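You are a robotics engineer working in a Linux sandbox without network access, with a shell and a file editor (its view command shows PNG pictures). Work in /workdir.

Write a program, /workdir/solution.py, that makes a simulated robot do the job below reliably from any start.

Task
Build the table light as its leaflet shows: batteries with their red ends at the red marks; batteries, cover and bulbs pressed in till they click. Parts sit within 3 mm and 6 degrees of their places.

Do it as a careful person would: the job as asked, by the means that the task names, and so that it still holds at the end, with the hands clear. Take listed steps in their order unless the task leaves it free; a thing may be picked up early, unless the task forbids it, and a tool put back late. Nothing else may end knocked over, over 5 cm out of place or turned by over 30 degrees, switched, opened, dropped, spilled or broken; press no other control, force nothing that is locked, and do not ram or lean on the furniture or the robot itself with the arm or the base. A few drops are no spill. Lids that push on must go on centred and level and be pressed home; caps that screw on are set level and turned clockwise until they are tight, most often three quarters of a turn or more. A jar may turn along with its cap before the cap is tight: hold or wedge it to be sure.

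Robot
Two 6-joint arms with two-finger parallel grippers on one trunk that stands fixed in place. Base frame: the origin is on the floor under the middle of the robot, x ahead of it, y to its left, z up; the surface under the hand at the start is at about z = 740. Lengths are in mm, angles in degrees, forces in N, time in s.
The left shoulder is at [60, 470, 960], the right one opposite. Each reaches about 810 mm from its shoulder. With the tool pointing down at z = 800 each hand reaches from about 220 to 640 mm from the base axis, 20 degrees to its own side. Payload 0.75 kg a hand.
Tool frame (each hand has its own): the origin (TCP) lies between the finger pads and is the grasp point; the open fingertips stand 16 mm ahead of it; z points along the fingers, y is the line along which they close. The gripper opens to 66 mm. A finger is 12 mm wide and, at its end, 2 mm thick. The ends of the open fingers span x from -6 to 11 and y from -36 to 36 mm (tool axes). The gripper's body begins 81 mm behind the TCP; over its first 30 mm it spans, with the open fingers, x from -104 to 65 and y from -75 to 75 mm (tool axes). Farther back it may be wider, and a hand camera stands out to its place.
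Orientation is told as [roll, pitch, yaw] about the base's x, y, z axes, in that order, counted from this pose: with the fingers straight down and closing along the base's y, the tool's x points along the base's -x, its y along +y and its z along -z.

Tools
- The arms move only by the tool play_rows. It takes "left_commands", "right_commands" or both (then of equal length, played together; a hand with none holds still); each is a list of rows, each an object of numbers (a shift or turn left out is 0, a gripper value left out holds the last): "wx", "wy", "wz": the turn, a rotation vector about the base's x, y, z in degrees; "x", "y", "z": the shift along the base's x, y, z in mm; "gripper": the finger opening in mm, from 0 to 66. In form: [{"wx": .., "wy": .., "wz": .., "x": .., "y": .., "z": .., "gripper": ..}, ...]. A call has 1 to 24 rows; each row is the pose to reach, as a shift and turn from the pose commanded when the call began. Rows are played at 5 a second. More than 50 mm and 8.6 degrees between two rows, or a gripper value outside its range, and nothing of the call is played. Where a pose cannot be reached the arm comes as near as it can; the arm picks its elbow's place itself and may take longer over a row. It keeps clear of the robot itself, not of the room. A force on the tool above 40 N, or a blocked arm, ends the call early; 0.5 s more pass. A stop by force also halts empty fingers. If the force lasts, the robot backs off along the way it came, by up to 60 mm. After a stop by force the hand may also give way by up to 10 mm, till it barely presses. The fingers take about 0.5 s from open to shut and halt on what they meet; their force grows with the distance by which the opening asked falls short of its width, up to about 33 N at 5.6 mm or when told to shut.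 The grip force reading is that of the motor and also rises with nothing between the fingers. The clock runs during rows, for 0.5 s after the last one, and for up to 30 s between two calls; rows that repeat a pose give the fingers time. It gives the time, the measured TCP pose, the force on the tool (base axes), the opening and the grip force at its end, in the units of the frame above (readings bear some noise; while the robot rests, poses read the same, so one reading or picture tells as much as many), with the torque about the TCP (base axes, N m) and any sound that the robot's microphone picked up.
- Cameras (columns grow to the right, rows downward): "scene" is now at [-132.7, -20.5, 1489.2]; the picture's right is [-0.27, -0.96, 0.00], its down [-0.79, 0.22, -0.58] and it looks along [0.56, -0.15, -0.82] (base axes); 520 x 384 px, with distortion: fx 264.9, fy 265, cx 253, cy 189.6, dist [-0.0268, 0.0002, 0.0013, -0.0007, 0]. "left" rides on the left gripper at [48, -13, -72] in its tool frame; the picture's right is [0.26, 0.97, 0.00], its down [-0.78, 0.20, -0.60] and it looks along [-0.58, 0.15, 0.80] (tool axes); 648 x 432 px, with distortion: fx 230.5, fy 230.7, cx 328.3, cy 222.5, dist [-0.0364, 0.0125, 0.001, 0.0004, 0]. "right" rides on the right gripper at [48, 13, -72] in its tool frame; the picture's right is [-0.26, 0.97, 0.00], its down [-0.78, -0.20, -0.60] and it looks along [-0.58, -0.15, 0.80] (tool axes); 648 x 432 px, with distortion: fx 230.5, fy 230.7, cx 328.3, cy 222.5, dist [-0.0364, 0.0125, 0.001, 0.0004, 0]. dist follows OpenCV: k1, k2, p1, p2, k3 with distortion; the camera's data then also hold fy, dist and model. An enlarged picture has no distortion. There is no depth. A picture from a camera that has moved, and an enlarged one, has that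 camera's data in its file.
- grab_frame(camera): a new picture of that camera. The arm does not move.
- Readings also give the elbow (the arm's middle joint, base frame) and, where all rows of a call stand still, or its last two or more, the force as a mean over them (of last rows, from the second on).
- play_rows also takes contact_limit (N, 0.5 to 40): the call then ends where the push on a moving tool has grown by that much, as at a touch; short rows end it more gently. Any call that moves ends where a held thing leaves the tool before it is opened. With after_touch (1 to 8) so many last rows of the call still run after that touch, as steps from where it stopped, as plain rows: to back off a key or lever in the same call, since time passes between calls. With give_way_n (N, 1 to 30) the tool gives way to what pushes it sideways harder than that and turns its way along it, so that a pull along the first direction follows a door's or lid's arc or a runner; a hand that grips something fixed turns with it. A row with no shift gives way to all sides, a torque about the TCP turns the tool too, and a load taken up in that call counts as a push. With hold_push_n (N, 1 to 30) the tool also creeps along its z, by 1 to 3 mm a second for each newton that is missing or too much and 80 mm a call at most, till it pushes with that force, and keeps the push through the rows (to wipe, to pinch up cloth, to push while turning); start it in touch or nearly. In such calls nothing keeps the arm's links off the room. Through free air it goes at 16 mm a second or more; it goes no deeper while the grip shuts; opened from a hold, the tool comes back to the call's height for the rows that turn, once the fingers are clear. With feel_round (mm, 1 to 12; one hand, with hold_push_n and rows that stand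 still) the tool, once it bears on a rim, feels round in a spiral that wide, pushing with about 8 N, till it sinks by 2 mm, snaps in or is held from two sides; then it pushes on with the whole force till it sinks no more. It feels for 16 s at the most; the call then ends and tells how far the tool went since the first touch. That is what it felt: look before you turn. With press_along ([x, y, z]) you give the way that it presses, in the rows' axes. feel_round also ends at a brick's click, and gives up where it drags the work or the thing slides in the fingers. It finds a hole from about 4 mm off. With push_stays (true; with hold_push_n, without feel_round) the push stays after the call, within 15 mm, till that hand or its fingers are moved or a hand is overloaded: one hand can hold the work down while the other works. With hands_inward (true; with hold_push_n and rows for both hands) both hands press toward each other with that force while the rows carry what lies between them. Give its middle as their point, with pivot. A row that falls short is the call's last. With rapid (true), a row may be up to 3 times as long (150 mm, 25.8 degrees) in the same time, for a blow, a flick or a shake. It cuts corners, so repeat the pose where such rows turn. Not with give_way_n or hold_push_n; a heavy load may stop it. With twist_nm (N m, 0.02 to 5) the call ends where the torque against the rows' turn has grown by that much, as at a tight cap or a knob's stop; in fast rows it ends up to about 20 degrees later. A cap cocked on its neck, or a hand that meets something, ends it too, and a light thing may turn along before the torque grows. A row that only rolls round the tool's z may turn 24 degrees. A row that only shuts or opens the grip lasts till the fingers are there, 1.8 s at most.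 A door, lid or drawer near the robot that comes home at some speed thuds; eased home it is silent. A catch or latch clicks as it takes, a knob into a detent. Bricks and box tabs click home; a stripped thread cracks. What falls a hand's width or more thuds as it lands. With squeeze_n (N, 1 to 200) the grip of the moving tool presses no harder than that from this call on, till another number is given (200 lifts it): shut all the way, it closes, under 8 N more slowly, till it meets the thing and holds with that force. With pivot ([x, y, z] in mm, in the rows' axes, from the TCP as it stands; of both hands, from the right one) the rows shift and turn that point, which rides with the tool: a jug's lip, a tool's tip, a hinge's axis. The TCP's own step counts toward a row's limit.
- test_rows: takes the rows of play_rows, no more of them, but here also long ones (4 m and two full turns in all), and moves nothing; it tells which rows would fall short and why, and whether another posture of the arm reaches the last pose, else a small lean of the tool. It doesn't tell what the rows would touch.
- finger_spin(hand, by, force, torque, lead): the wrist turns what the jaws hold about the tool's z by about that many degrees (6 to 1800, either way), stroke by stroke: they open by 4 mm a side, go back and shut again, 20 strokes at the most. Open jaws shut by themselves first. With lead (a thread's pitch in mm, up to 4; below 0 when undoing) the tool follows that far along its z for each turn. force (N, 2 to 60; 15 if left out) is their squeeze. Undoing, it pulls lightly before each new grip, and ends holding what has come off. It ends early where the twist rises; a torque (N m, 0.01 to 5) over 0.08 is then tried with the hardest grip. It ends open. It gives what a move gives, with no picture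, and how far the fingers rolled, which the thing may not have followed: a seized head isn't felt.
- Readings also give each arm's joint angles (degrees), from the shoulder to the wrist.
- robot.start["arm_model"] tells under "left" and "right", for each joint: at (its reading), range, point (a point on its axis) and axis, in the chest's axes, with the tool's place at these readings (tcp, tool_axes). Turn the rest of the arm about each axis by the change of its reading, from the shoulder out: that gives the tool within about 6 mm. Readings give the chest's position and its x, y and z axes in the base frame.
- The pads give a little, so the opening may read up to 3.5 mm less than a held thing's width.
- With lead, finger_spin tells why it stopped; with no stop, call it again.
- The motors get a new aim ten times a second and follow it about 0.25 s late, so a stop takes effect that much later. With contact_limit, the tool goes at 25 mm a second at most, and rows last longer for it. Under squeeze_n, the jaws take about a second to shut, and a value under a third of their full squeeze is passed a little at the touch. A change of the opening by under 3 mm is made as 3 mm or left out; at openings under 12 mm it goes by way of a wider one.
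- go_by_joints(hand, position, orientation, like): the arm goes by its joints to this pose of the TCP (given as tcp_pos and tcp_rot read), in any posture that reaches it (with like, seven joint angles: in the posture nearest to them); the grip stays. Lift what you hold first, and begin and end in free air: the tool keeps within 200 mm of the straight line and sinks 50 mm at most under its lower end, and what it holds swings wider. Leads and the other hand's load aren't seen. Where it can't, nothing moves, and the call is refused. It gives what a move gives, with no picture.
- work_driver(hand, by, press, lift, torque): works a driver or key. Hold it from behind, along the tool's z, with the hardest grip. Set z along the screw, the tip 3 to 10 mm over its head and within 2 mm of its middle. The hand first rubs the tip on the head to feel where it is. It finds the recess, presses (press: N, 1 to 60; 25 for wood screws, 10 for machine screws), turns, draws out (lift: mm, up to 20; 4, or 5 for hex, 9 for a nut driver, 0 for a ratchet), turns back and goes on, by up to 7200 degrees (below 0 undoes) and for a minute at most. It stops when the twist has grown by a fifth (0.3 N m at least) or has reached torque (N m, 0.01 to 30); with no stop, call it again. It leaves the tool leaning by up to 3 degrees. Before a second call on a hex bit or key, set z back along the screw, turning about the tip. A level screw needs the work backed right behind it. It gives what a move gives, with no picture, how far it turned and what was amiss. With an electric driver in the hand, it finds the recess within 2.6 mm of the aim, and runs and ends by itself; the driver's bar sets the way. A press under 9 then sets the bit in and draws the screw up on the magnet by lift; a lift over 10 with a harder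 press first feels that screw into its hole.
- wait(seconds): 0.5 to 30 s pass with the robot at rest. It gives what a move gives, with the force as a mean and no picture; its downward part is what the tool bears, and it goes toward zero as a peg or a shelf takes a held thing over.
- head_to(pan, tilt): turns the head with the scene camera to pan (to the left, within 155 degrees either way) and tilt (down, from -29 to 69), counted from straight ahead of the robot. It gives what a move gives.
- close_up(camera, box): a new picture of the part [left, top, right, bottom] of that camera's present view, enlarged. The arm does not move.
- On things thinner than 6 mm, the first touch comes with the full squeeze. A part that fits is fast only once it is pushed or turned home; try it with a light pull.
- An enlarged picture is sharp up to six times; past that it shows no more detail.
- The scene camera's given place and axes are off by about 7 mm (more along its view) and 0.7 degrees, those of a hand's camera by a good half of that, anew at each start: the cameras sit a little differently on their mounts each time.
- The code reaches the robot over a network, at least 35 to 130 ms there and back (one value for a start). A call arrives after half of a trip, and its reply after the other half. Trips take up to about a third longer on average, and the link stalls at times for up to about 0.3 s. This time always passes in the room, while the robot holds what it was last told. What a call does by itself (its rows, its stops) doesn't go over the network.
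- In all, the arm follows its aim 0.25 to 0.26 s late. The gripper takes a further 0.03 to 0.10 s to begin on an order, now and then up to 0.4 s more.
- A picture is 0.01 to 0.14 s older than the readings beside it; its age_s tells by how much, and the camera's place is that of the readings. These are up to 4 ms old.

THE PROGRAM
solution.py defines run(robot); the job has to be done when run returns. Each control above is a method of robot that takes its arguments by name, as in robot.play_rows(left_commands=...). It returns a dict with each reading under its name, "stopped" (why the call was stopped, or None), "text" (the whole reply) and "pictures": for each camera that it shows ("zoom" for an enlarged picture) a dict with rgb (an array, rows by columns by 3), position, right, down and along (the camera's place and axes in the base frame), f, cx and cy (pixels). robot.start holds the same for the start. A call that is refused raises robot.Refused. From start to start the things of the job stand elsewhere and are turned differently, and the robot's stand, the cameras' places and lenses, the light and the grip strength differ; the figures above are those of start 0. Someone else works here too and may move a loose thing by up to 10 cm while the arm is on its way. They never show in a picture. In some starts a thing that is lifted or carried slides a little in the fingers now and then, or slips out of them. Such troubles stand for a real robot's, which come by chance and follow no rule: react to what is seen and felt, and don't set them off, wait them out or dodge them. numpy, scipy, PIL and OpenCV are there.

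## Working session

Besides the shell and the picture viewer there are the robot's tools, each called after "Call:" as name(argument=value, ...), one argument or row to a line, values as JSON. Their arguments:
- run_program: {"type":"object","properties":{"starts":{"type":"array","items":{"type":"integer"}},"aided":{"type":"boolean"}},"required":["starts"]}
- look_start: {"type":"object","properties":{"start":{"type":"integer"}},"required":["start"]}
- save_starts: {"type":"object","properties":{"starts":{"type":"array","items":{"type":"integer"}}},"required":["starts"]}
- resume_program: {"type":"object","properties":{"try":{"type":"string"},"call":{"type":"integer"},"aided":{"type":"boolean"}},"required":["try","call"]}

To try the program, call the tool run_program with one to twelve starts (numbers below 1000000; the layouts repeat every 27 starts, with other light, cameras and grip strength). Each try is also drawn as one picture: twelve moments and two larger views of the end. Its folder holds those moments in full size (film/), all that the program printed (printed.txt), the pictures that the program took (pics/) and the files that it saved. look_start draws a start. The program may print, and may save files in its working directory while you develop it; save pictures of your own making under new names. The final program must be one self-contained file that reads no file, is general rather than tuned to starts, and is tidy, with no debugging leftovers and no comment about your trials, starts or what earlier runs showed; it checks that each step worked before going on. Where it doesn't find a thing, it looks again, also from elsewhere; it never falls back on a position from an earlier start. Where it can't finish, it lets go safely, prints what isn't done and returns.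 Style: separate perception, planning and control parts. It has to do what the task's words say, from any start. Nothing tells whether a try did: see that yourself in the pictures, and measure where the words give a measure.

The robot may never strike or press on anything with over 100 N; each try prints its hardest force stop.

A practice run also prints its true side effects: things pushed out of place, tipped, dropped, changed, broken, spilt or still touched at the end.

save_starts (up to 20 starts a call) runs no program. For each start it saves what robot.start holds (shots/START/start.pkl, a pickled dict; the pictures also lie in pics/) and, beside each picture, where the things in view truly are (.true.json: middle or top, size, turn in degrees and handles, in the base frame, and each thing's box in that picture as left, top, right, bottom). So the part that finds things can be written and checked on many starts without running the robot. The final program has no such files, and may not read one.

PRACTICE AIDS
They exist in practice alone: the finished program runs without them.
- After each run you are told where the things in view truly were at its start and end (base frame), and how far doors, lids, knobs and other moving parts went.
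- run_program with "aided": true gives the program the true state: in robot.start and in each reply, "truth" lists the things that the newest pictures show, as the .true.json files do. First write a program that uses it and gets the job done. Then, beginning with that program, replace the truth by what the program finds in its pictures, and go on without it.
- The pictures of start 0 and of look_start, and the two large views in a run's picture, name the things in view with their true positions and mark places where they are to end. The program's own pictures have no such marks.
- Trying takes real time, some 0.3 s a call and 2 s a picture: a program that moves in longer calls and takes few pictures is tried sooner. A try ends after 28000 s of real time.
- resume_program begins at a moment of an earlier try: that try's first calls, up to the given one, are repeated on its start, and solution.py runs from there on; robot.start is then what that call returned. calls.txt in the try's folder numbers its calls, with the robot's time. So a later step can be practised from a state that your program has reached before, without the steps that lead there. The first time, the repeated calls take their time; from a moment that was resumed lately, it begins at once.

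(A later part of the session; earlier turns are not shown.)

```bash
cd /workdir && cat src/f_calib.py src/g_eyes.py src/i_gauge.py src/i_world.py
```

```text
# ======================================================================================
# Perception, part 2: where the arms and cameras truly are
# ======================================================================================

CAMERA_NOISE = {"scene": spread(0.3, 0.3, 0.3, 0.02, 0.02, 0.02),
                "left": spread(0.7, 0.7, 0.7, 0.2, 0.2, 0.2),
                "right": spread(0.7, 0.7, 0.7, 0.2, 0.2, 0.2)}
SHAPE_NOISE = spread(0.2, 0.2, 0.3, 0.1, 0.1, 0.1)


def lever(frm, to):
    """Turns a twist about one point into the same twist about another."""
    M = np.eye(6)
    M[:3, 3:] = np.radians(np.cross(np.eye(3), to - frm)).T
    return M


def flat_pose(x, y, yaw, z=TABLE_Z):
    return pose(about(2, yaw), np.stack(np.broadcast_arrays(x, y, z), axis=-1))


def flat_place(T):
    return np.array([T[0, 3], T[1, 3], np.degrees(np.arctan2(T[1, 0], T[0, 0]))])


class Calibration:
    """Least squares over sightings of the big flat things. The unknowns are each arm's joint
    offsets and camera mount, the scene camera's pose, and x, y and yaw of each of those things."""

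    def __init__(self):
        self.slot, self.value, self.prior, self.sizes = {}, np.zeros(0), np.zeros(0), np.zeros(0)
        self.cov, self.sightings, self.mounts = np.zeros((0, 0)), [], {}
        for hand in SIDE:
            self._add(hand, np.zeros(12), [2.2] * 6 + [2.5, 2.5, 5.5] + [0.3] * 3)
        self._add("scene", np.zeros(6), [6, 6, 12, 0.7, 0.7, 0.7])

    def _add(self, name, value, sizes):
        self.slot[name] = slice(len(self.value), len(self.value) + len(value))
        self.value, self.prior = np.r_[self.value, value], np.r_[self.prior, value]
        self.sizes = np.r_[self.sizes, sizes]
        self.cov = block_diag(self.cov, spread(*sizes))

    def add_landmark(self, name, T):
        self._add(name, flat_place(T), [20, 20, 4])

    def landmark(self, name):
        return flat_pose(*self.value[self.slot[name]])

    def offsets(self, hand):
        return self.value[self.slot[hand]][:6]

    def mount_error(self, hand):
        error = self.value[self.slot[hand]][6:]
        return pose(rot(error[3:]), error[:3])

    def camera(self, source):
        """The true pose of the camera that took a picture."""
        name, q, said = source
        if name == "scene":
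            return twist_pose(self.value[self.slot[name]], said[:3, 3]) @ said
        return (forward(name, q + self.offsets(name)) @ inv(forward(name, q)) @ said
                @ self.mount_error(name))

    def _slope(self, source, centre, landmark=None):
        """How the unknowns move a thing as that camera would place it, less its own motion;
        and the covariance of what they leave unexplained."""
        name, q, _ = source
        T, J = self.camera(source), np.zeros((6, len(self.value)))
        from_eye = lever(T[:3, 3], centre)
        if name == "scene":
            J[:, self.slot[name]] = from_eye
        else:
            J[:, self.slot[name]] = np.c_[jacobian(name, q + self.offsets(name), centre),
                                          from_eye @ block_diag(T[:3, :3], T[:3, :3])]
        if landmark:
            J[:, self.slot[landmark]] = -lever(self.landmark(landmark)[:3, 3], centre)[:, [0, 1, 5]]
        return J, from_eye @ CAMERA_NOISE[name] @ from_eye.T + SHAPE_NOISE

    def doubt(self, source, centre, landmark=None):
        """The covariance of the twist by which a thing at centre may seem displaced."""
        J, noise = self._slope(source, centre, landmark)
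        return J @ self.cov @ J.T + noise

    def gain(self, source, centre, landmark):
        """How much a sighting of the landmark from there would tell."""
        J, noise = self._slope(source, centre, landmark)
        return np.linalg.slogdet(np.eye(6) + np.linalg.solve(2 * noise, J @ self.cov @ J.T))[1]

    def sight(self, view, landmark, fit):
        back = inv(view.T)
        self.sightings.append((view.source, landmark, back @ fit.T, apply(back, fit.centre), fit.info))

    def sight_fingers(self, hand, said_mount, fit):
        """Takes in where a hand's own fingers show, with its camera at said_mount."""
        seen = inv(said_mount) @ inv(fit.T) @ said_mount
        back = block_diag(said_mount[:3, :3], said_mount[:3, :3])
        J = lever(said_mount[:3, 3], fit.centre) @ back
        info = np.linalg.solve(np.eye(6) + fit.info @ SHAPE_NOISE, fit.info)
        self.mounts[hand] = (np.r_[seen[:3, 3], rotvec(seen[:3, :3])], J.T @ info @ J)

    def solve(self, rounds=4):
        for _ in range(rounds):
            info = np.diag(self.sizes ** -2.0)
            pull = info @ (self.prior - self.value)
            for hand, (error, weight) in self.mounts.items():
                own = slice(self.slot[hand].start + 6, self.slot[hand].stop)
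                info[own, own] += weight
                pull[own] += weight @ (error - self.value[own])
            for sighting in self.sightings:
                J, weight, miss = self._term(*sighting)
                info += J.T @ weight @ J
                pull -= J.T @ weight @ miss
            self.cov = np.linalg.inv(info)
            self.value = self.value + self.cov @ pull

    def _term(self, source, landmark, seen, centre, info):
        T = self.camera(source)
        centre = apply(T, centre)
        J, noise = self._slope(source, centre, landmark)
        miss = twist_between(self.landmark(landmark), T @ seen, centre)
        weight = np.linalg.solve(np.eye(6) + info @ noise, info)
        surprise = miss @ np.linalg.solve(np.eye(6) + weight @ J @ self.cov @ J.T, weight) @ miss
        return J, weight / (1 + surprise / 25), miss


# ======================================================================================
# Perception, part 3: taking pictures
# ======================================================================================

OVERVIEW_FOCAL = 1300.0
# The bench as rows of (x range, y range, height), for the scene camera to cover.
OVERVIEW_ROWS = [((170, 420), (-580, 540), 750), ((420, 760), (-640, 560), 750)]


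def said_pose(picture):
    U, _, V = np.linalg.svd(np.c_[picture["right"], picture["down"], picture["along"]])
    return pose(U @ V, picture["position"])


def pixel_of(lens, slopes):
    """Where rays (x/z, y/z) fall in a camera's plain picture."""
    k = np.r_[lens.get("dist", np.zeros(5))]
    r2 = (slopes ** 2).sum(axis=-1, keepdims=True)
    return lens["f"] * slopes * (1 + k[0] * r2 + k[1] * r2 ** 2) + (lens["cx"], lens["cy"])


def slopes_to(T, points):
    local = apply(inv(T), points)
    return local[..., :2] / np.maximum(local[..., 2:], 10.0)


class Eyes:
    """Turns the cameras' pictures into calibrated views."""

    def __init__(self, robot, calibration):
        self.robot, self.calibration = robot, calibration
        self.lens = robot.start["pictures"]

    def _close_up(self, camera, middle, width):
        """An enlargement of so many pixels' width round the middle."""
        size = np.array(self.lens[camera]["rgb"].shape[1::-1])
        box = np.round(size * np.clip(width / size[0], 1 / 6, 1.0)).astype(int)
        corner = np.clip(np.round(middle - box / 2), 0, size - box).astype(int)
        reply = self.robot.close_up(camera=camera, box=[*corner.tolist(), *(corner + box).tolist()])
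        return reply["pictures"]["zoom"]

    def _close_up_of(self, camera, T, points, least):
        lens = self.lens[camera]
        size = np.array(lens["rgb"].shape[1::-1])
        pixels = np.clip(pixel_of(lens, np.clip(slopes_to(T, points), -2, 2)), 0, size)
        lo, hi = pixels.min(axis=0), pixels.max(axis=0)
        return self._close_up(camera, (lo + hi) / 2, max(((hi - lo) / size).max(), least) * size[0])

    def _view(self, picture, source=None, blinds=()):
        source = source or ("scene", None, said_pose(picture))
        return View(picture["rgb"], picture["f"], (picture["cx"], picture["cy"]),
                    self.calibration.camera(source), blinds, source)

    def from_hand(self, arm, points, least=0.3):
        """A view from the hand that just holds the points, and at least that share of the field."""
        picture = self._close_up_of(arm.hand, arm.tool @ arm.mount, points, least)
        source = (arm.hand, arm.q, forward(arm.hand, arm.q) @ arm.said_mount)
        note('~drift', hand=arm.hand, d=twist_between(source[2], said_pose(picture)))  #D
        return self._view(picture, source, finger_blinds(arm.mount, arm.width))

    def from_head(self, points):
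        T = self.calibration.camera(("scene", None, said_pose(self.whole)))
        return self._view(self._close_up_of("scene", T, points, 0.0))

    def aim_head(self, pan, tilt):
        self.robot.head_to(pan=pan, tilt=tilt)
        self.whole = self.robot.grab_frame(camera="scene")["pictures"]["scene"]

    def overview(self):
        """The whole bench, stitched from enlargements of the scene camera's picture."""
        width = self.whole["rgb"].shape[1] * self.whole["f"] / OVERVIEW_FOCAL
        tiles = []
        for xs, ys, z in OVERVIEW_ROWS:
            corners = [(x, y, z) for x in xs for y in ys]
            pixels = pixel_of(self.whole, slopes_to(said_pose(self.whole), corners))
            lo, hi = pixels.min(axis=0), pixels.max(axis=0)
            count = int(np.ceil((hi[0] - lo[0]) / (0.93 * width)))
            for u in np.linspace(lo[0] + width / 2, hi[0] - width / 2, count):
                tiles.append(self._close_up("scene", np.array([u, (lo[1] + hi[1]) / 2]), width))
        return self._view(stitch(tiles, self.whole))


def stitch(tiles, whole):
    """One picture from enlargements of the whole one, each brought to the whole one's colours."""
    spans = [(np.array([[0, 0], tile["rgb"].shape[1::-1]]) - (tile["cx"], tile["cy"])) / tile["f"]
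             for tile in tiles]
    lo, hi = np.min(spans, axis=(0, 1)), np.max(spans, axis=(0, 1))
    size, centre = tuple(((hi - lo) * OVERVIEW_FOCAL).astype(int).tolist()), -lo * OVERVIEW_FOCAL
    rgb = np.zeros((size[1], size[0], 3), np.uint8)
    for tile, span in zip(tiles, spans):
        (u0, v0), (u1, v1) = np.maximum(np.round(pixel_of(whole, span)), 0).astype(int)
        gain = whole["rgb"][v0:v1, u0:u1].mean(axis=(0, 1)) / tile["rgb"].mean(axis=(0, 1))
        k = OVERVIEW_FOCAL / tile["f"]
        M = np.c_[k * np.eye(2), centre - k * np.array([tile["cx"], tile["cy"]])]
        inside = cv2.warpAffine(np.full(tile["rgb"].shape[:2], 255, np.uint8), M, size) == 255
        rgb[inside] = cv2.warpAffine(np.clip(tile["rgb"] * gain, 0, 255), M, size)[inside]
    return dict(tiles[0], rgb=rgb, f=OVERVIEW_FOCAL, cx=centre[0], cy=centre[1])


# ======================================================================================
# Perception, part 6: measuring a known thing from close by
# ======================================================================================

GRIP_PLAY = spread(2.5, 0.5, 2.5, 3, 9, 2)  # how a part may sit between the pads, in the tool's axes


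def likeness_of(part, view, bench):
    """How well a part's colours show in the view where it is believed to be; 1 is usual."""
    if part.name not in KINDS:
        return 1.0
    kind = KINDS[part.name]
    stencil = next(stencil for stencil in kind.stencils if stencil.shape is part.shape)
    painting = Painting(view, *bench.swatches(), (bench.tray, bench.base, bench.leaflet))
    for other in bench.parts:
        if other is not part and view.depth(other.centre) < view.depth(part.centre):
            painting.blank(other)
    return stencil.likeness([painting], part.T[None, :3, 3], part.T[None, :3, 2])[0] / kind.usual


def gauge_loose(part, view, bench):
    """Sets a loose part's pose by a close view, and tells whether it is there."""
    others = bench.sight_blockers(but=part)
    fit = track(part, [view], others, spread(4, 4, 2, 6, 6, 6))
    part.T = fit.T
    if part.name in KINDS:
        fit = refit(part, [view], others, spread(2, 2, 1.5, 5, 5, 5))
        part.T = fit.T
    likeness = likeness_of(part, view, bench)
    note('loose', view, [part], others, share=fit.share, n=fit.count, like=likeness)  #D
    return fit.count > 15 and fit.share > 0.45 and likeness * fit.share > 0.3


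def gauge_held(part, view, tool, others, play=GRIP_PLAY):
    """The fit of a part that is believed to sit between the pads of the tool."""
    pads = apply(tool, (PAD_X, 0, 10))
    J = lever(pads, part.centre) @ block_diag(tool[:3, :3], tool[:3, :3])
    doubt, best = J @ play @ J.T, None
    for swing in (0, -14, 14, -30, 30):
        start = twist_pose(np.r_[0, 0, 0, swing * tool[:3, 1]], pads) @ part.T
        for reach in (3.0, 7.0):
            fit = align(part, [view], others, doubt, reach, start)
            best = fit if best is None or fit.share > best.share + 0.03 else best
            if best.share > 0.78:
                return best
    return best


def gauge_guide(guide, view, others):
    """The fit of the thing that a part is to go on or into."""
    sway = 1.5 if guide.name == "stem" else 0.6
    fit = track(guide, [view], others, spread(4, 4, 2.5, sway, sway, 2))
    return align(guide, [view], others, spread(5, 5, 3, sway, sway, 2), 1.5, fit.T)


def like(shape, T, near):
    """Of the poses in which a part looks as it does at T, the one closest to near."""
    if isinstance(shape, Turned):
        return pose(rot(turn_between(near[:3, 2], T[:3, 2])) @ near[:3, :3], T[:3, 3])
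    return T if T[:3, 0] @ near[:3, 0] > 0 else T @ pose(about(2, 180.0))


# ======================================================================================
# The bench as it is known
# ======================================================================================

class Seat:
    """A part's place on the base. Coming down, the part meets its guide at entry mm above it and
    may meet other things from clear mm on; it sits on the base, or on the part in another seat."""

    def __init__(self, name, shape, T, entry, clear=None, clicks=False, on=None, tolerance=0.45):
        self.name, self.shape, self.T, self.clicks, self.on = name, shape, T, clicks, on
        self.entry, self.clear, self.tolerance, self.part = entry, clear or entry, tolerance, None


def building_steps(colours, lengths):
    """The leaflet's steps in their order, each a list of seats."""
    batteries = [Seat("battery", BATTERY, on_axis(bay - (BATTERY_WITH_NUB / 2, 0, 0), (1, 0, 0)), 9.0, clicks=True)
                 for bay in BAYS]
    cover = Seat("cover", COVER, pose(p=(0, HOLDER_Y, BOARD_TOP)), 12.0, clear=17.0, clicks=True)
    stems = [Seat("stem", STEMS[length], pose(p=hole - PEG * UP), PEG) for hole, length in zip(HOLES, lengths)]
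    tops = [shifted(stem.T, stem.shape.length * UP) for stem in stems]
    bulbs = [Seat("bulb", BULB, shifted(top, -PIN * UP), PIN, clicks=True, on=stem)
             for top, stem in zip(tops, stems)]
    shades = [Seat(colour + " shade", SHADES[colour], shifted(top, -DISH_BELOW_TOP * UP), 7.0,
                   clear=DISH_BELOW_TOP + BULB.length - PIN, on=stem, tolerance=0.9)
              for colour, top, stem in zip(colours, tops, stems)]
    return [batteries, [cover], stems, bulbs, shades]


class Bench:
    """What is known to be where."""

    def __init__(self, base, tray, mat, leaflet):
        self.base, self.tray, self.mat, self.leaflet = base, tray, mat, leaflet
        self.parts, self.clutter, self.seats = [], [], []

    @property
    def loose(self):
        return [part for part in self.parts if all(seat.part is not part for seat in self.seats)]

    def move_base(self, T):
        motion = flat_pose(*flat_place(T)) @ inv(self.base.T)
        for thing in [self.base] + [seat.part for seat in self.seats if seat.part]:
            thing.T = motion @ thing.T

    def seat(self, part, seat):
        seat.part = part
        if seat.name == "cover":
            self.base.shape = COVERED_BASE
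            self.parts = self.loose

    def settle(self, part, eye=None):
        """Sets a part that is seen just over or under what it rests on onto that. Where it was seen
        from an eye, half of the gap is blamed on the range; gives the rest."""
        corners = apply(part.T, part.corners)
        over = (corners[:, 2] - self.floor(corners)).min()
        over = over / 2 if abs(over) < 5 else 0.0
        sight = UP if eye is None else unit(eye - part.centre)
        part.T = shifted(part.T, -over * (UP + sight / max(sight[2], 0.6)))
        return over

    def missing(self):
        """How many parts of each kind are needed and not known."""
        names = [seat.name for seat in self.seats if seat.part is None]
        loose = [part.name for part in self.loose]
        return {name: names.count(name) - loose.count(name) for name in names
                if names.count(name) > loose.count(name)}

    def holds(self, point):
        """Whether a part could have got to that point."""
        return self.mat.centre[1] - 260 < point[1] < self.tray.centre[1] + 320 and on_bench(point)

    def sight_blockers(self, but=None):
        return [thing for thing in (self.base, self.tray, *self.parts) if thing is not but]

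    def obstacles(self, but=None):
        return [TABLE, TRUNK, self.mat, self.leaflet, *self.clutter, *self.sight_blockers(but)]

    def floor(self, points):
        """The height of the table, or of the mat, rack or base on it, at each point."""
        height = np.zeros(points.shape[:-1])
        for thing in (self.mat, self.tray, self.base):
            local = apply(inv(thing.T), points)[..., :2]
            for xs, ys, zs in thing.shape.bounds:
                over = np.all((local > (xs[0], ys[0])) & (local < (xs[1], ys[1])), axis=-1)
                height = np.maximum(height, over * zs[1])
        return TABLE_Z + height

    def swatches(self):
        """Points all over the bench, and the colours that they have when they are bare."""
        lo, hi = self.mat.centre - 170, self.tray.centre + 170
        points = np.array([(x, y, 0.0) for x in np.arange(lo[0], hi[0], 12) for y in np.arange(lo[1], hi[1], 12)])
        points[:, 2] = self.floor(points)
        known = {0: PAINTS["wood"][0], MAT_TOP: PAINTS["mat"][0], BOARD_TOP: PAINTS["walnut"][0]}
        colours = np.array([known.get(z - TABLE_Z, (1.05, 0.87, 0.62)) for z in points[:, 2]])
        return points, colours
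```

```bash
cd /workdir && cat src/m_control.py src/n_scout.py
```

```text
# ======================================================================================
# Control, part 1: moving a soft arm
# ======================================================================================

# A joint rests short of its aim, by LAG_UP after it went up and by LAG_DOWN after it went down.
LAG_UP = np.array([0.25, -0.35, -0.05, 0.25, 0.2, 0.4])
LAG_DOWN = np.array([-0.3, -1.6, -1.2, -0.2, -0.2, -0.35])
STIFFNESS = np.array([3.5, 3.8, 4.5, 1.0, 2.2, 0.5])  # N m for a degree
PLAY = LAG_UP - LAG_DOWN
AIM_JITTER = 0.3  # mm by which the motors' aim is off anew with each shift
RANDOM = np.random.default_rng(0)


class Trouble(Exception):
    """A step did not go as planned."""


class Backlash:
    """Many guesses at how far each joint's aim may lead or trail it before the joint moves."""

    def __init__(self, lag, slack, count=400):
        scatter = RANDOM.normal(size=(3, count, 6))
        self.width = PLAY * np.exp(0.25 * scatter[0])
        self.lead = lag + self.width * np.clip((1 - slack) / 2 + 0.2 * scatter[1], 0, 1) + 0.06 * scatter[2]

    def follows(self, lag, count=None):
        """How far the joints move, by each of so many guesses, when their aim is lag ahead."""
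        return lag - np.clip(lag, self.lead[:count] - self.width[:count], self.lead[:count])

    def learn(self, lag, moved, jitter):
        """Keeps the guesses that explain how the joints moved."""
        self.lead += 0.02 * RANDOM.standard_t(3, size=self.lead.shape)
        self.width *= np.exp(0.02 * RANDOM.normal(size=self.lead.shape))
        errors = self.follows(lag + jitter * RANDOM.normal(size=(8, *self.lead.shape))) - moved
        for j, weight in enumerate(((1 + (errors / 0.07) ** 2) ** -3).sum(axis=0).T):
            kept = RANDOM.choice(len(weight), len(weight), p=weight / weight.sum())
            self.lead[:, j], self.width[:, j] = self.lead[kept, j], self.width[kept, j]


class Arm:
    """One arm: what it reads, what it is told, and where that truly puts the tool."""

    def __init__(self, robot, hand, calibration):
        self.robot, self.hand, self.calibration = robot, hand, calibration
        self.take(robot.start)
        self.lens = robot.start["pictures"][hand]
        self.said_mount = inv(forward(hand, self.q)) @ said_pose(self.lens)
        self.aim, self.slack, self.opening = self.q.copy(), np.zeros(6), FULL_OPENING
        self.clicks, self.load, self.backlash = 0, None, None
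        self.misses, self.astray = [], False  # tool poses at which work failed; whether the aim is in doubt

    def take(self, reply):
        self.reply, self.q = reply, read_posture(reply, self.hand)
        self.width = reply[self.hand + "_width"]
        self.force = np.array(reply[self.hand + "_ft_force"], float)

    @property
    def offsets(self):
        return self.calibration.offsets(self.hand)

    @property
    def mount(self):
        return self.said_mount @ self.calibration.mount_error(self.hand)

    @property
    def tool(self):
        return self.tool_at(self.q)

    def tool_at(self, q):
        return forward(self.hand, q + self.offsets)

    def posture_for(self, T):
        return inverse(self.hand, T) - self.offsets

    def view_from(self, T):
        """A stand-in for the view that the open hand's camera would have with the tool at T."""
        return View(self.lens["rgb"], 1.1 * self.lens["f"], (self.lens["cx"], self.lens["cy"]), T @ self.mount,
                    finger_blinds(self.mount, FULL_OPENING))

    def reset_to(self, q):
        """Goes to a posture by the robot's own way, which leaves no doubt about the aim."""
        T = forward(self.hand, q)
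        turn = Rotation.from_matrix(T[:3, :3] @ TOOL_DOWN).as_euler("xyz", degrees=True)
        before = self.q
        self.call("go_by_joints", hand=self.hand, position=T[:3, 3].tolist(), orientation=turn.tolist(),
                  like=np.insert(q, 2, 0.0).tolist())
        self.aim, self.slack, self.astray = np.array(q, float), np.clip(self.q - before, -1, 1), False

    def call(self, control, **arguments):
        """Has the robot move. Raises Trouble if it refuses, is stopped or falls short."""
        try:
            self.take(getattr(self.robot, control)(**arguments))
        except self.robot.Refused as refusal:
            raise Trouble(f"the {self.hand} arm refused: {refusal}") from None
        self.clicks += any(sound in str(self.reply.get("heard")) for sound in ("snap", "click"))
        note('heard', what=self.reply['heard']) if 'heard' in self.reply else None  #D
        fault = self.reply["stopped"] or next((key for key in self.reply if "out of reach" in key), None)
        if fault:
            self.aim, self.slack, self.astray = self.q.copy(), np.zeros(6), True
            raise Trouble(f"the {self.hand} arm stopped: {fault}")

    def play(self, aims, opening=None, **options):
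        """Plays one row for each aim."""
        self.opening = self.opening if opening is None else float(np.clip(opening, 0, FULL_OPENING))
        for first in range(0, len(aims), 24):
            part, origin = aims[first:first + 24], forward(self.hand, self.aim)
            rows = [dict(zip(("x", "y", "z", "wx", "wy", "wz"), twist_between(origin, T).tolist()))
                    for T in forward(self.hand, np.array(part))]
            if opening is not None:
                rows = [dict(row, gripper=self.opening) for row in rows]
            self.call("play_rows", **{self.hand + "_commands": rows}, **options)
            for aim in part:
                self.slack = np.clip(self.slack + 2 * (aim - self.aim) / PLAY, -1, 1)
                self.aim = np.array(aim)

    def follow(self, postures, opening=None, speed=44.0, rest=0):
        """Moves through the postures at up to speed mm a row, aiming ahead by the joints' lag."""
        slack, aims, at = self.slack, [], self.q
        for goal in postures:
            for q in in_steps(self.hand, [at, goal], speed, 7.0 * speed / 44)[1:]:
                slack = np.clip(slack + 3 * (q - at) / PLAY, -1, 1)
                aims.append(q + LAG_DOWN + (slack + 1) / 2 * PLAY)
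                at = q
            aims.append(aims[-1])
        aims = in_steps(self.hand, [self.aim, *aims[:-1]], *((140, 24) if speed > 50 else (49, 8.4)))[1:]
        self.play([*aims, *[aims[-1]] * rest], opening, **({"rapid": True} if speed > 50 else {}))

    @property
    def sag(self):
        """How far the aim is off the joints in free air, apart from their play."""
        return self.aim - self.q - self.slack * PLAY / 2

    def glide(self, T, step=10.0, sag=None, **options):
        """Moves the tool straight to T, at step mm a row, aiming as far off as the joints now sag."""
        twist, sag = twist_between(self.tool, T), self.sag if sag is None else sag
        count = int(max(np.linalg.norm(twist[:3]) / step, np.linalg.norm(twist[3:]) / 5)) + 1
        slack, at, aims = self.slack, self.q, []
        for k in range(1, count + 1):
            q = self.posture_for(twist_pose(twist * k / count, self.tool[:3, 3]) @ self.tool)
            slack = np.clip(slack + (q - at) / 0.08, -1, 1)
            aims.append(q + sag + slack * PLAY / 2)
            at = q
        self.play([*in_steps(self.hand, [self.aim, *aims], 49, 8.4)[1:], aims[-1]], **options)
        self.backlash = Backlash(self.aim - self.q, self.slack)

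    def creep(self, point, goal):
        """Shifts the aim once, so that a point of the tool is likely to come nearest to the goal.
        A shift without a turn is what the arm makes most surely."""
        origin, centre = forward(self.hand, self.aim), apply(self.tool, point)
        moves = jacobian(self.hand, self.q + self.offsets, centre)[:3]
        turns = np.linalg.inv(jacobian(self.hand, self.aim, origin[:3, 3]))[:, :3]
        jitter = AIM_JITTER * RANDOM.normal(size=(24, 3)) @ turns.T
        miss = shift = goal - centre
        for scatter in (5, 2, 0.6, 0.2):
            shifts = np.vstack([shift, shift + scatter * RANDOM.normal(size=(150, 3))])
            lag = (self.aim - self.q + shifts @ turns.T)[:, None]
            made = self.backlash.follows(lag + jitter, len(jitter))
            onward = self.backlash.follows(lag - made - 3 * turns[:, 2], len(jitter))
            cost = (miss - made @ moves.T) ** 2 @ (1, 1, 0.12) + (onward @ moves.T + 3 * UP) ** 2 @ (0.3, 0.3, 0.02)
            shift = shifts[(cost.mean(axis=1) + 0.0005 * (shifts ** 2).sum(axis=1)).argmin()]
        count, before = int(np.linalg.norm(shift) / 8) + 1, self.q
        self.play([inverse(self.hand, shifted(origin, shift * k / count)) for k in [*range(1, count + 1), count]])
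        self.backlash.learn(self.aim - before, self.q - before, AIM_JITTER * np.linalg.norm(turns, axis=1))
        note('~creep', hand=self.hand, miss=miss, shift=shift, left=goal - apply(self.tool, point), dq=self.q - before, lag=self.aim - self.q)  #D

    def close_in(self, point, goal, tolerance, up=UP):
        """Lowers a point of the tool to the goal in ever smaller steps, till it is within the
        tolerance of it sideways. Gives how far it stays above."""
        for k in range(9):
            off = apply(self.tool, point) - goal
            over, aside = off @ up, np.linalg.norm(np.cross(off, up))
            if over < 1.3 and aside < tolerance * (1 + k / 8) or k > 4 and over > 4:
                break
            self.creep(point, goal + max(0.45 * over - 1, over - 12, 0) * up)
        note('close', k=k, off=apply(self.tool, point) - goal)  #D
        return (apply(self.tool, point) - goal) @ up

    def press(self, aim, point, newtons, stir=0.0):
        """Presses straight down at a point of the tool, from the aim at which it just touches.
        The aim then goes round in a spiral, up to stir mm wide."""
        J = jacobian(self.hand, self.q + self.offsets, apply(self.tool, point))
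        aims = list(np.linspace(self.aim, aim - newtons * np.degrees(J[2]) / 1000 / STIFFNESS, 4)[1:])
        widths = stir * np.array([0.4, 0.5, 0.6, 0.7, 0.8, 0.9, 1, 1, 1, 1, 1, 1, 0.5, 0] if stir else [0])
        shifts = widths[:, None] * about(2, 60 * np.arange(len(widths)))[:, 0]
        self.play(aims + list(inverse(self.hand, shifted(forward(self.hand, aims[-1]), shifts))))

    def relax(self, sag):
        """Takes the load off the tool and leaves it where it is."""
        self.play(np.linspace(self.aim, self.q + sag, 4)[1:])
        self.slack = np.zeros(6)

    def set_opening(self, opening, **options):
        self.play([self.aim] * 3, opening, **options)


# ======================================================================================
# Control, part 2: looking round the bench
# ======================================================================================

ROOF = block("roof", (150, 760), (-700, 700), (700, 882))
# Where a hand looks at its side of the bench: (x from the middle of the mat, distance, lean).
SIDE_STOPS = [(0, 330, 20), (110, 290, 30), (-130, 290, 30), (0, 300, 35)]
BASE_STOPS = [(260, 45), (230, 55)]
HEAD_POSES = [(0, 52), (-7, 47), (7, 57)]


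class Crew:
    """Both arms and the cameras. One arm works at a time, while the other is parked."""

    def __init__(self, robot):
        self.calibration = Calibration()
        self.eyes = Eyes(robot, self.calibration)
        self.arms = [Arm(robot, hand, self.calibration) for hand in SIDE]

    def travel(self, arm, goal, things, opening=None):
        self.park(things, but=arm)
        way, room = route(arm, goal, things, max(arm.width, opening or 0), arm.load)
        note('travel', goal=goal.round(), room=room, n=len(way)) if room < 3 else None  #D
        arm.follow(way, opening, speed=90 if arm.load is None else 44, rest=3)
        note('~travel', hand=arm.hand, q=arm.q, goal=goal, lag=arm.aim - arm.q, slack=arm.slack)  #D

    def park(self, things, but=None):
        for arm in self.arms:
            goal, speed = (PARKED, 90) if arm.load is None else (READY, 44)
            if arm is not but and np.abs(arm.q - goal).max() > 10:
                arm.follow(route(arm, goal, things, arm.width, arm.load)[0], speed=speed)

    def back_off(self, arm):
        """After a stop, lifts the hand clear and makes sure of its aim again."""
        for _ in range(3):
            if arm.astray:
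                with suppress(Trouble):
                    arm.follow([raised(arm, arm.q, np.clip(TABLE_Z + 190 - arm.tool[2, 3], 25, 110))], speed=20)
                    arm.reset_to(raised(arm, arm.q, 8))

    def retire(self, arm, bench):
        """Parks an arm for good; what it still holds is set down on its mat first."""
        self.back_off(arm)
        if arm.load is not None:
            mat = bench.tray if arm.hand == "left" else bench.mat
            load = apply(arm.tool, arm.load)
            above = shifted(arm.tool, apply(mat.T, (-90, -115, 60)) - (*load.mean(axis=0)[:2], load[:, 2].min()))
            self.travel(arm, arm.posture_for(above), bench.obstacles())
            arm.glide(shifted(above, -50 * UP), 8)
            arm.set_opening(FULL_OPENING)
            arm.load = None
        self.park(bench.obstacles(), but=next(other for other in self.arms if other is not arm))


class Scout:
    """Finds out what is where."""

    def __init__(self, crew):
        self.crew, self.calibration, self.eyes = crew, crew.calibration, crew.eyes
        self.bench, self.marks, self.views = None, [], []
        self.fingers_seen = dict.fromkeys(SIDE, 0.6)

    def survey(self):
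        """Maps the bench, calibrates the arms on it and reads the leaflet; gives the leaflet's steps."""
        for arm in self.crew.arms:
            arm.reset_to(PARKED)
        steps = None
        for pan, tilt in HEAD_POSES:
            self.eyes.aim_head(pan, tilt)
            if self.bench is None:
                self._map_bench()
            if self.bench is not None:
                steps = self._read_leaflet()
            if steps:
                break
        else:
            raise Trouble("the base, the mats or the leaflet cannot be made out")
        self.bench.seats = [seat for step in steps for seat in step]
        self._tour(self.crew.arms, calibrating=True)
        self.marks.remove(self.bench.base)
        self._search()
        return steps

    def _map_bench(self):
        view = self.eyes.overview()
        found = [find_base(view, BASE)]
        if found[0][0] is None:
            return
        y, aside = found[0][0].T[1, 3], np.arange(190, 350, 60)
        found += [find_mat(view, "tray", TRAY, y + aside), find_mat(view, "mat", MAT, y - aside)]
        wide = self.eyes.from_head([(x, y, z) for x, z in ((590, TABLE_Z), (900, 1020)) for y in (-420, 400)])
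        leaflet = find_leaflet(wide)[0]
        note('wide', wide, [leaflet] if leaflet else [])  #D
        if leaflet is None or any(thing is None for thing, _ in found):
            return
        for thing, fit in found:
            self.calibration.add_landmark(thing.name, thing.T)
            self.calibration.sight(view, thing.name, fit)
        self.calibration.solve()
        self.marks, self.views = [thing for thing, _ in found], [view]
        self.bench = Bench(*self.marks, leaflet)
        self.leaflet_seen = (wide, inv(wide.T) @ leaflet.T)

    def _read_leaflet(self):
        wide, seen = self.leaflet_seen
        leaflet = self.bench.leaflet
        leaflet.T = self.calibration.camera(wide.source) @ seen
        view = self.eyes.from_head(apply(leaflet.T, [(0, y, z) for y in (-215, 215) for z in (-5, 300)]))
        leaflet.T = track(leaflet, [view], (), spread(4, 4, 4, 0.5, 0.5, 1)).T
        self.leaflet_seen = (view, inv(view.T) @ leaflet.T)
        reading = read_leaflet(view, leaflet)
        note('leaflet', view, [leaflet], reading=reading)  #D
        return reading and building_steps(*reading)

    def _side_of(self, arm):
        """The mat on an arm's side, and spots all over the ground where parts of that side may be."""
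        mat, ys = (self.bench.tray, (-240, 201)) if arm.hand == "left" else (self.bench.mat, (-160, 201))
        return mat, apply(mat.T, [(x, y, 10) for x in range(-200, 201, 40) for y in range(*ys, 40)])

    def _cover(self, views, spots):
        """How well the views show each spot; each steep view adds 1."""
        return sum((view.shows(spots) * np.clip((unit(view.eye - spots)[:, 2] - 0.6) / 0.3, 0, 1)
                    for view in views if view.source[0] != "scene"), np.zeros(len(spots)))

    def _tour(self, arms, calibrating=False):
        for arm in arms:
            mat = self._side_of(arm)[0]
            for k, (x, distance, lean) in enumerate(SIDE_STOPS):
                self.look_at(arm, apply(mat.T, (x, 0, 15)), distance, lean, mat, calibrating)
                if calibrating and self.fingers_seen[arm.hand] < 0.92:
                    self._sight_fingers(arm)
                if calibrating and k % 2 == 0:
                    self.look_at(arm, self.bench.base.centre, *BASE_STOPS[k // 2], self.bench.base, True)

    def _sight_fingers(self, arm):
        ends = [(x, y, z) for x in (-15, 18) for y in (-52, 52) for z in (-14, 20)]
        view = self.eyes.from_hand(arm, apply(arm.tool, ends))
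        fit = find_fingers(view, arm.said_mount)
        note('fingers', view, share=fit.share, n=fit.count, off=twist_between(np.eye(4), fit.T))  #D
        if fit.share > self.fingers_seen[arm.hand]:
            self.fingers_seen[arm.hand] = fit.share
            self.calibration.sight_fingers(arm.hand, arm.said_mount, fit)

    def look_at(self, arm, target, distance, lean, mark=None, calibrating=False):
        """Takes a view of the target from above; None if the arm finds no place for that."""
        bench, calibration = self.bench, self.calibration
        things = [ROOF, TRUNK, Thing("leaflet", LEAFLET, bench.leaflet.T, berth=25.0)]
        q = np.vstack([viewpoints(arm, target, distance * k, -UP, lean) for k in (1, 1.25)])
        q = q[arm_gaps(arm, q, FULL_OPENING, things).min(axis=1) > 0] if len(q) else q
        if not len(q):
            return None
        spots = apply(mark.T, mark.corners) if mark is bench.base else self._side_of(arm)[1]
        spots = spots if mark else target + 50 * directions(20) * [1, 1, 0.3]
        eyes = (arm.tool_at(q) @ arm.mount)[:, None, :3, 3]
        cover = in_sight(arm, q, spots, FULL_OPENING) * np.clip((unit(eyes - spots)[..., 2] - 0.6) / 0.3, 0, 1)
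        score = (3 if mark is bench.base else 20) * (cover * 0.3 ** self._cover(self.views, spots)).mean(axis=1)
        score -= np.abs(q - arm.q).max(axis=1) / 100
        if calibrating:
            score += [calibration.gain((arm.hand, each, forward(arm.hand, each) @ arm.said_mount), target, mark.name)
                      for each in q]
        self.crew.travel(arm, q[score.argmax()], things, FULL_OPENING)
        view = self.eyes.from_hand(arm, np.vstack([target, spots[in_sight(arm, arm.q[None], spots, FULL_OPENING)[0]]]), 0.55)
        sighted = [self._sight(view, thing) for thing in sorted(self.marks, key=lambda thing: thing is not mark)]
        note('tour', view, self.marks, hand=arm.hand, q=arm.q.round(), ok=sighted)  #D
        if any(sighted) or not calibrating:
            self.views.append(view)
        return view

    def _sight(self, view, mark):
        """Betters the calibration by a landmark, if the view shows enough of it."""
        calibration = self.calibration
        if len(visible_edges(view, mark.shape, mark.T)) < 50 or view.scale(mark.centre) < 0.7:
            return False
        doubt = 2 * calibration.doubt(view.source, mark.centre, mark.name)
        fit = align(mark, [view], (), doubt + spread(3, 3, 3, 1, 1, 1), 2, track(mark, [view], (), doubt).T)
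        if fit.share < 0.6 or fit.count < 50:
            return False
        calibration.sight(view, mark.name, fit)
        calibration.solve()
        for thing in self.marks:
            thing.T = calibration.landmark(thing.name)
        for each in (view, *self.views):
            each.T = calibration.camera(each.source)
        leaflet_view, seen = self.leaflet_seen
        self.bench.leaflet.T = calibration.camera(leaflet_view.source) @ seen
        return True

    def _search(self, rounds=3):
        """Finds the loose parts in the views, and looks again where some are missing or doubtful."""
        bench, checked = self.bench, []
        for more in range(rounds, -1, -1):
            bench.parts = [part for part in bench.parts if part not in bench.loose or part.credit > SURE]
            search = Search(bench, self.views)
            if "cover" in bench.missing():
                search.find_cover()
            if not bench.clutter and self.views[0].source[0] == "scene":
                search.find_clutter()
            for name in sorted(set(bench.missing()) & set(KINDS), key=lambda name: -KINDS[name].stencils[0].shape.radius):
                search.find(KINDS[name], bench.missing()[name])
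            for part in bench.loose:
                bench.settle(part)
            doubtful = [part.centre for part in bench.loose if part.credit <= SURE
                        and all(np.linalg.norm(part.centre - point) > 25 for point in checked)]
            note('search', missing=bench.missing(), doubtful=[(p.name, p.centre.round(), round(p.credit, 2)) for p in bench.loose if p.credit <= SURE])  #D
            if not more or not (doubtful or bench.missing()):
                break
            for point in doubtful[:3]:
                checked.append(point)
                self._look_closer(point)
            for arm in self._arms_for(bench.missing()):
                spots = self._side_of(arm)[1]
                for _ in range(2):
                    nearby = np.linalg.norm(spots[:, None] - spots, axis=2) < 70
                    self._look_closer(spots[(nearby @ 0.2 ** self._cover(self.views, spots)).argmax()])

    def _arms_for(self, names):
        hands = {"right" if name == "cover" or "shade" in name else "left" for name in names}
        return [arm for arm in self.crew.arms if arm.hand in hands]

    def _look_closer(self, point):
        for arm in sorted(self.crew.arms, key=lambda arm: np.linalg.norm(SHOULDER[arm.hand] - point)):
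            if self.look_at(arm, point, 230, 45) is not None:
                return

    def seek(self, lost):
        """Seeks a part that is not where it was: round there first, then all over the bench."""
        self.bench.parts, self.views = [part for part in self.bench.parts if part is not lost], []
        self._look_closer(np.r_[lost.centre[:2], TABLE_Z + 15])
        if self.views:
            self._search(rounds=0)
        if lost.name in self.bench.missing() or any(part.credit <= SURE for part in self.bench.loose):
            self.take_stock()

    def take_stock(self):
        """Forgets the loose parts, and finds them and the base afresh."""
        bench = self.bench
        self.crew.park(bench.obstacles())
        self.eyes.aim_head(*HEAD_POSES[0])
        self.views = [self.eyes.overview()]
        bench.parts = [part for part in bench.parts if part not in bench.loose]
        self.find_base(self.views[0])
        self._tour(self._arms_for(bench.missing()))
        self._search()

    def find_base(self, overview=None):
        """Finds the base again, near where it was or else anywhere on the bench."""
        bench, base = self.bench, self.bench.base
        riders = [part for part in bench.parts if part not in bench.loose]
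        for pan, tilt in HEAD_POSES:
            if overview is None:
                self.crew.park(bench.obstacles())
                self.eyes.aim_head(pan, tilt)
                overview = self.eyes.overview()
            fit = track(base, [overview], riders, spread(6, 6, 1, 0.3, 0.3, 4))
            if fit.share < 0.7:
                fit = max(fit, find_base(overview, base.shape)[1] or fit, key=lambda fit: fit.share)
            note('base', overview, [Thing('base', base.shape, fit.T)], share=fit.share, place=flat_place(fit.T))  #D
            if fit.share > 0.5:
                return bench.move_base(flat_pose(*overview.at_height(overview.project(fit.T[:3, 3]), TABLE_Z)[:2],
                                                 flat_place(fit.T)[2]))
            overview = None
        raise Trouble("the base cannot be found")
```

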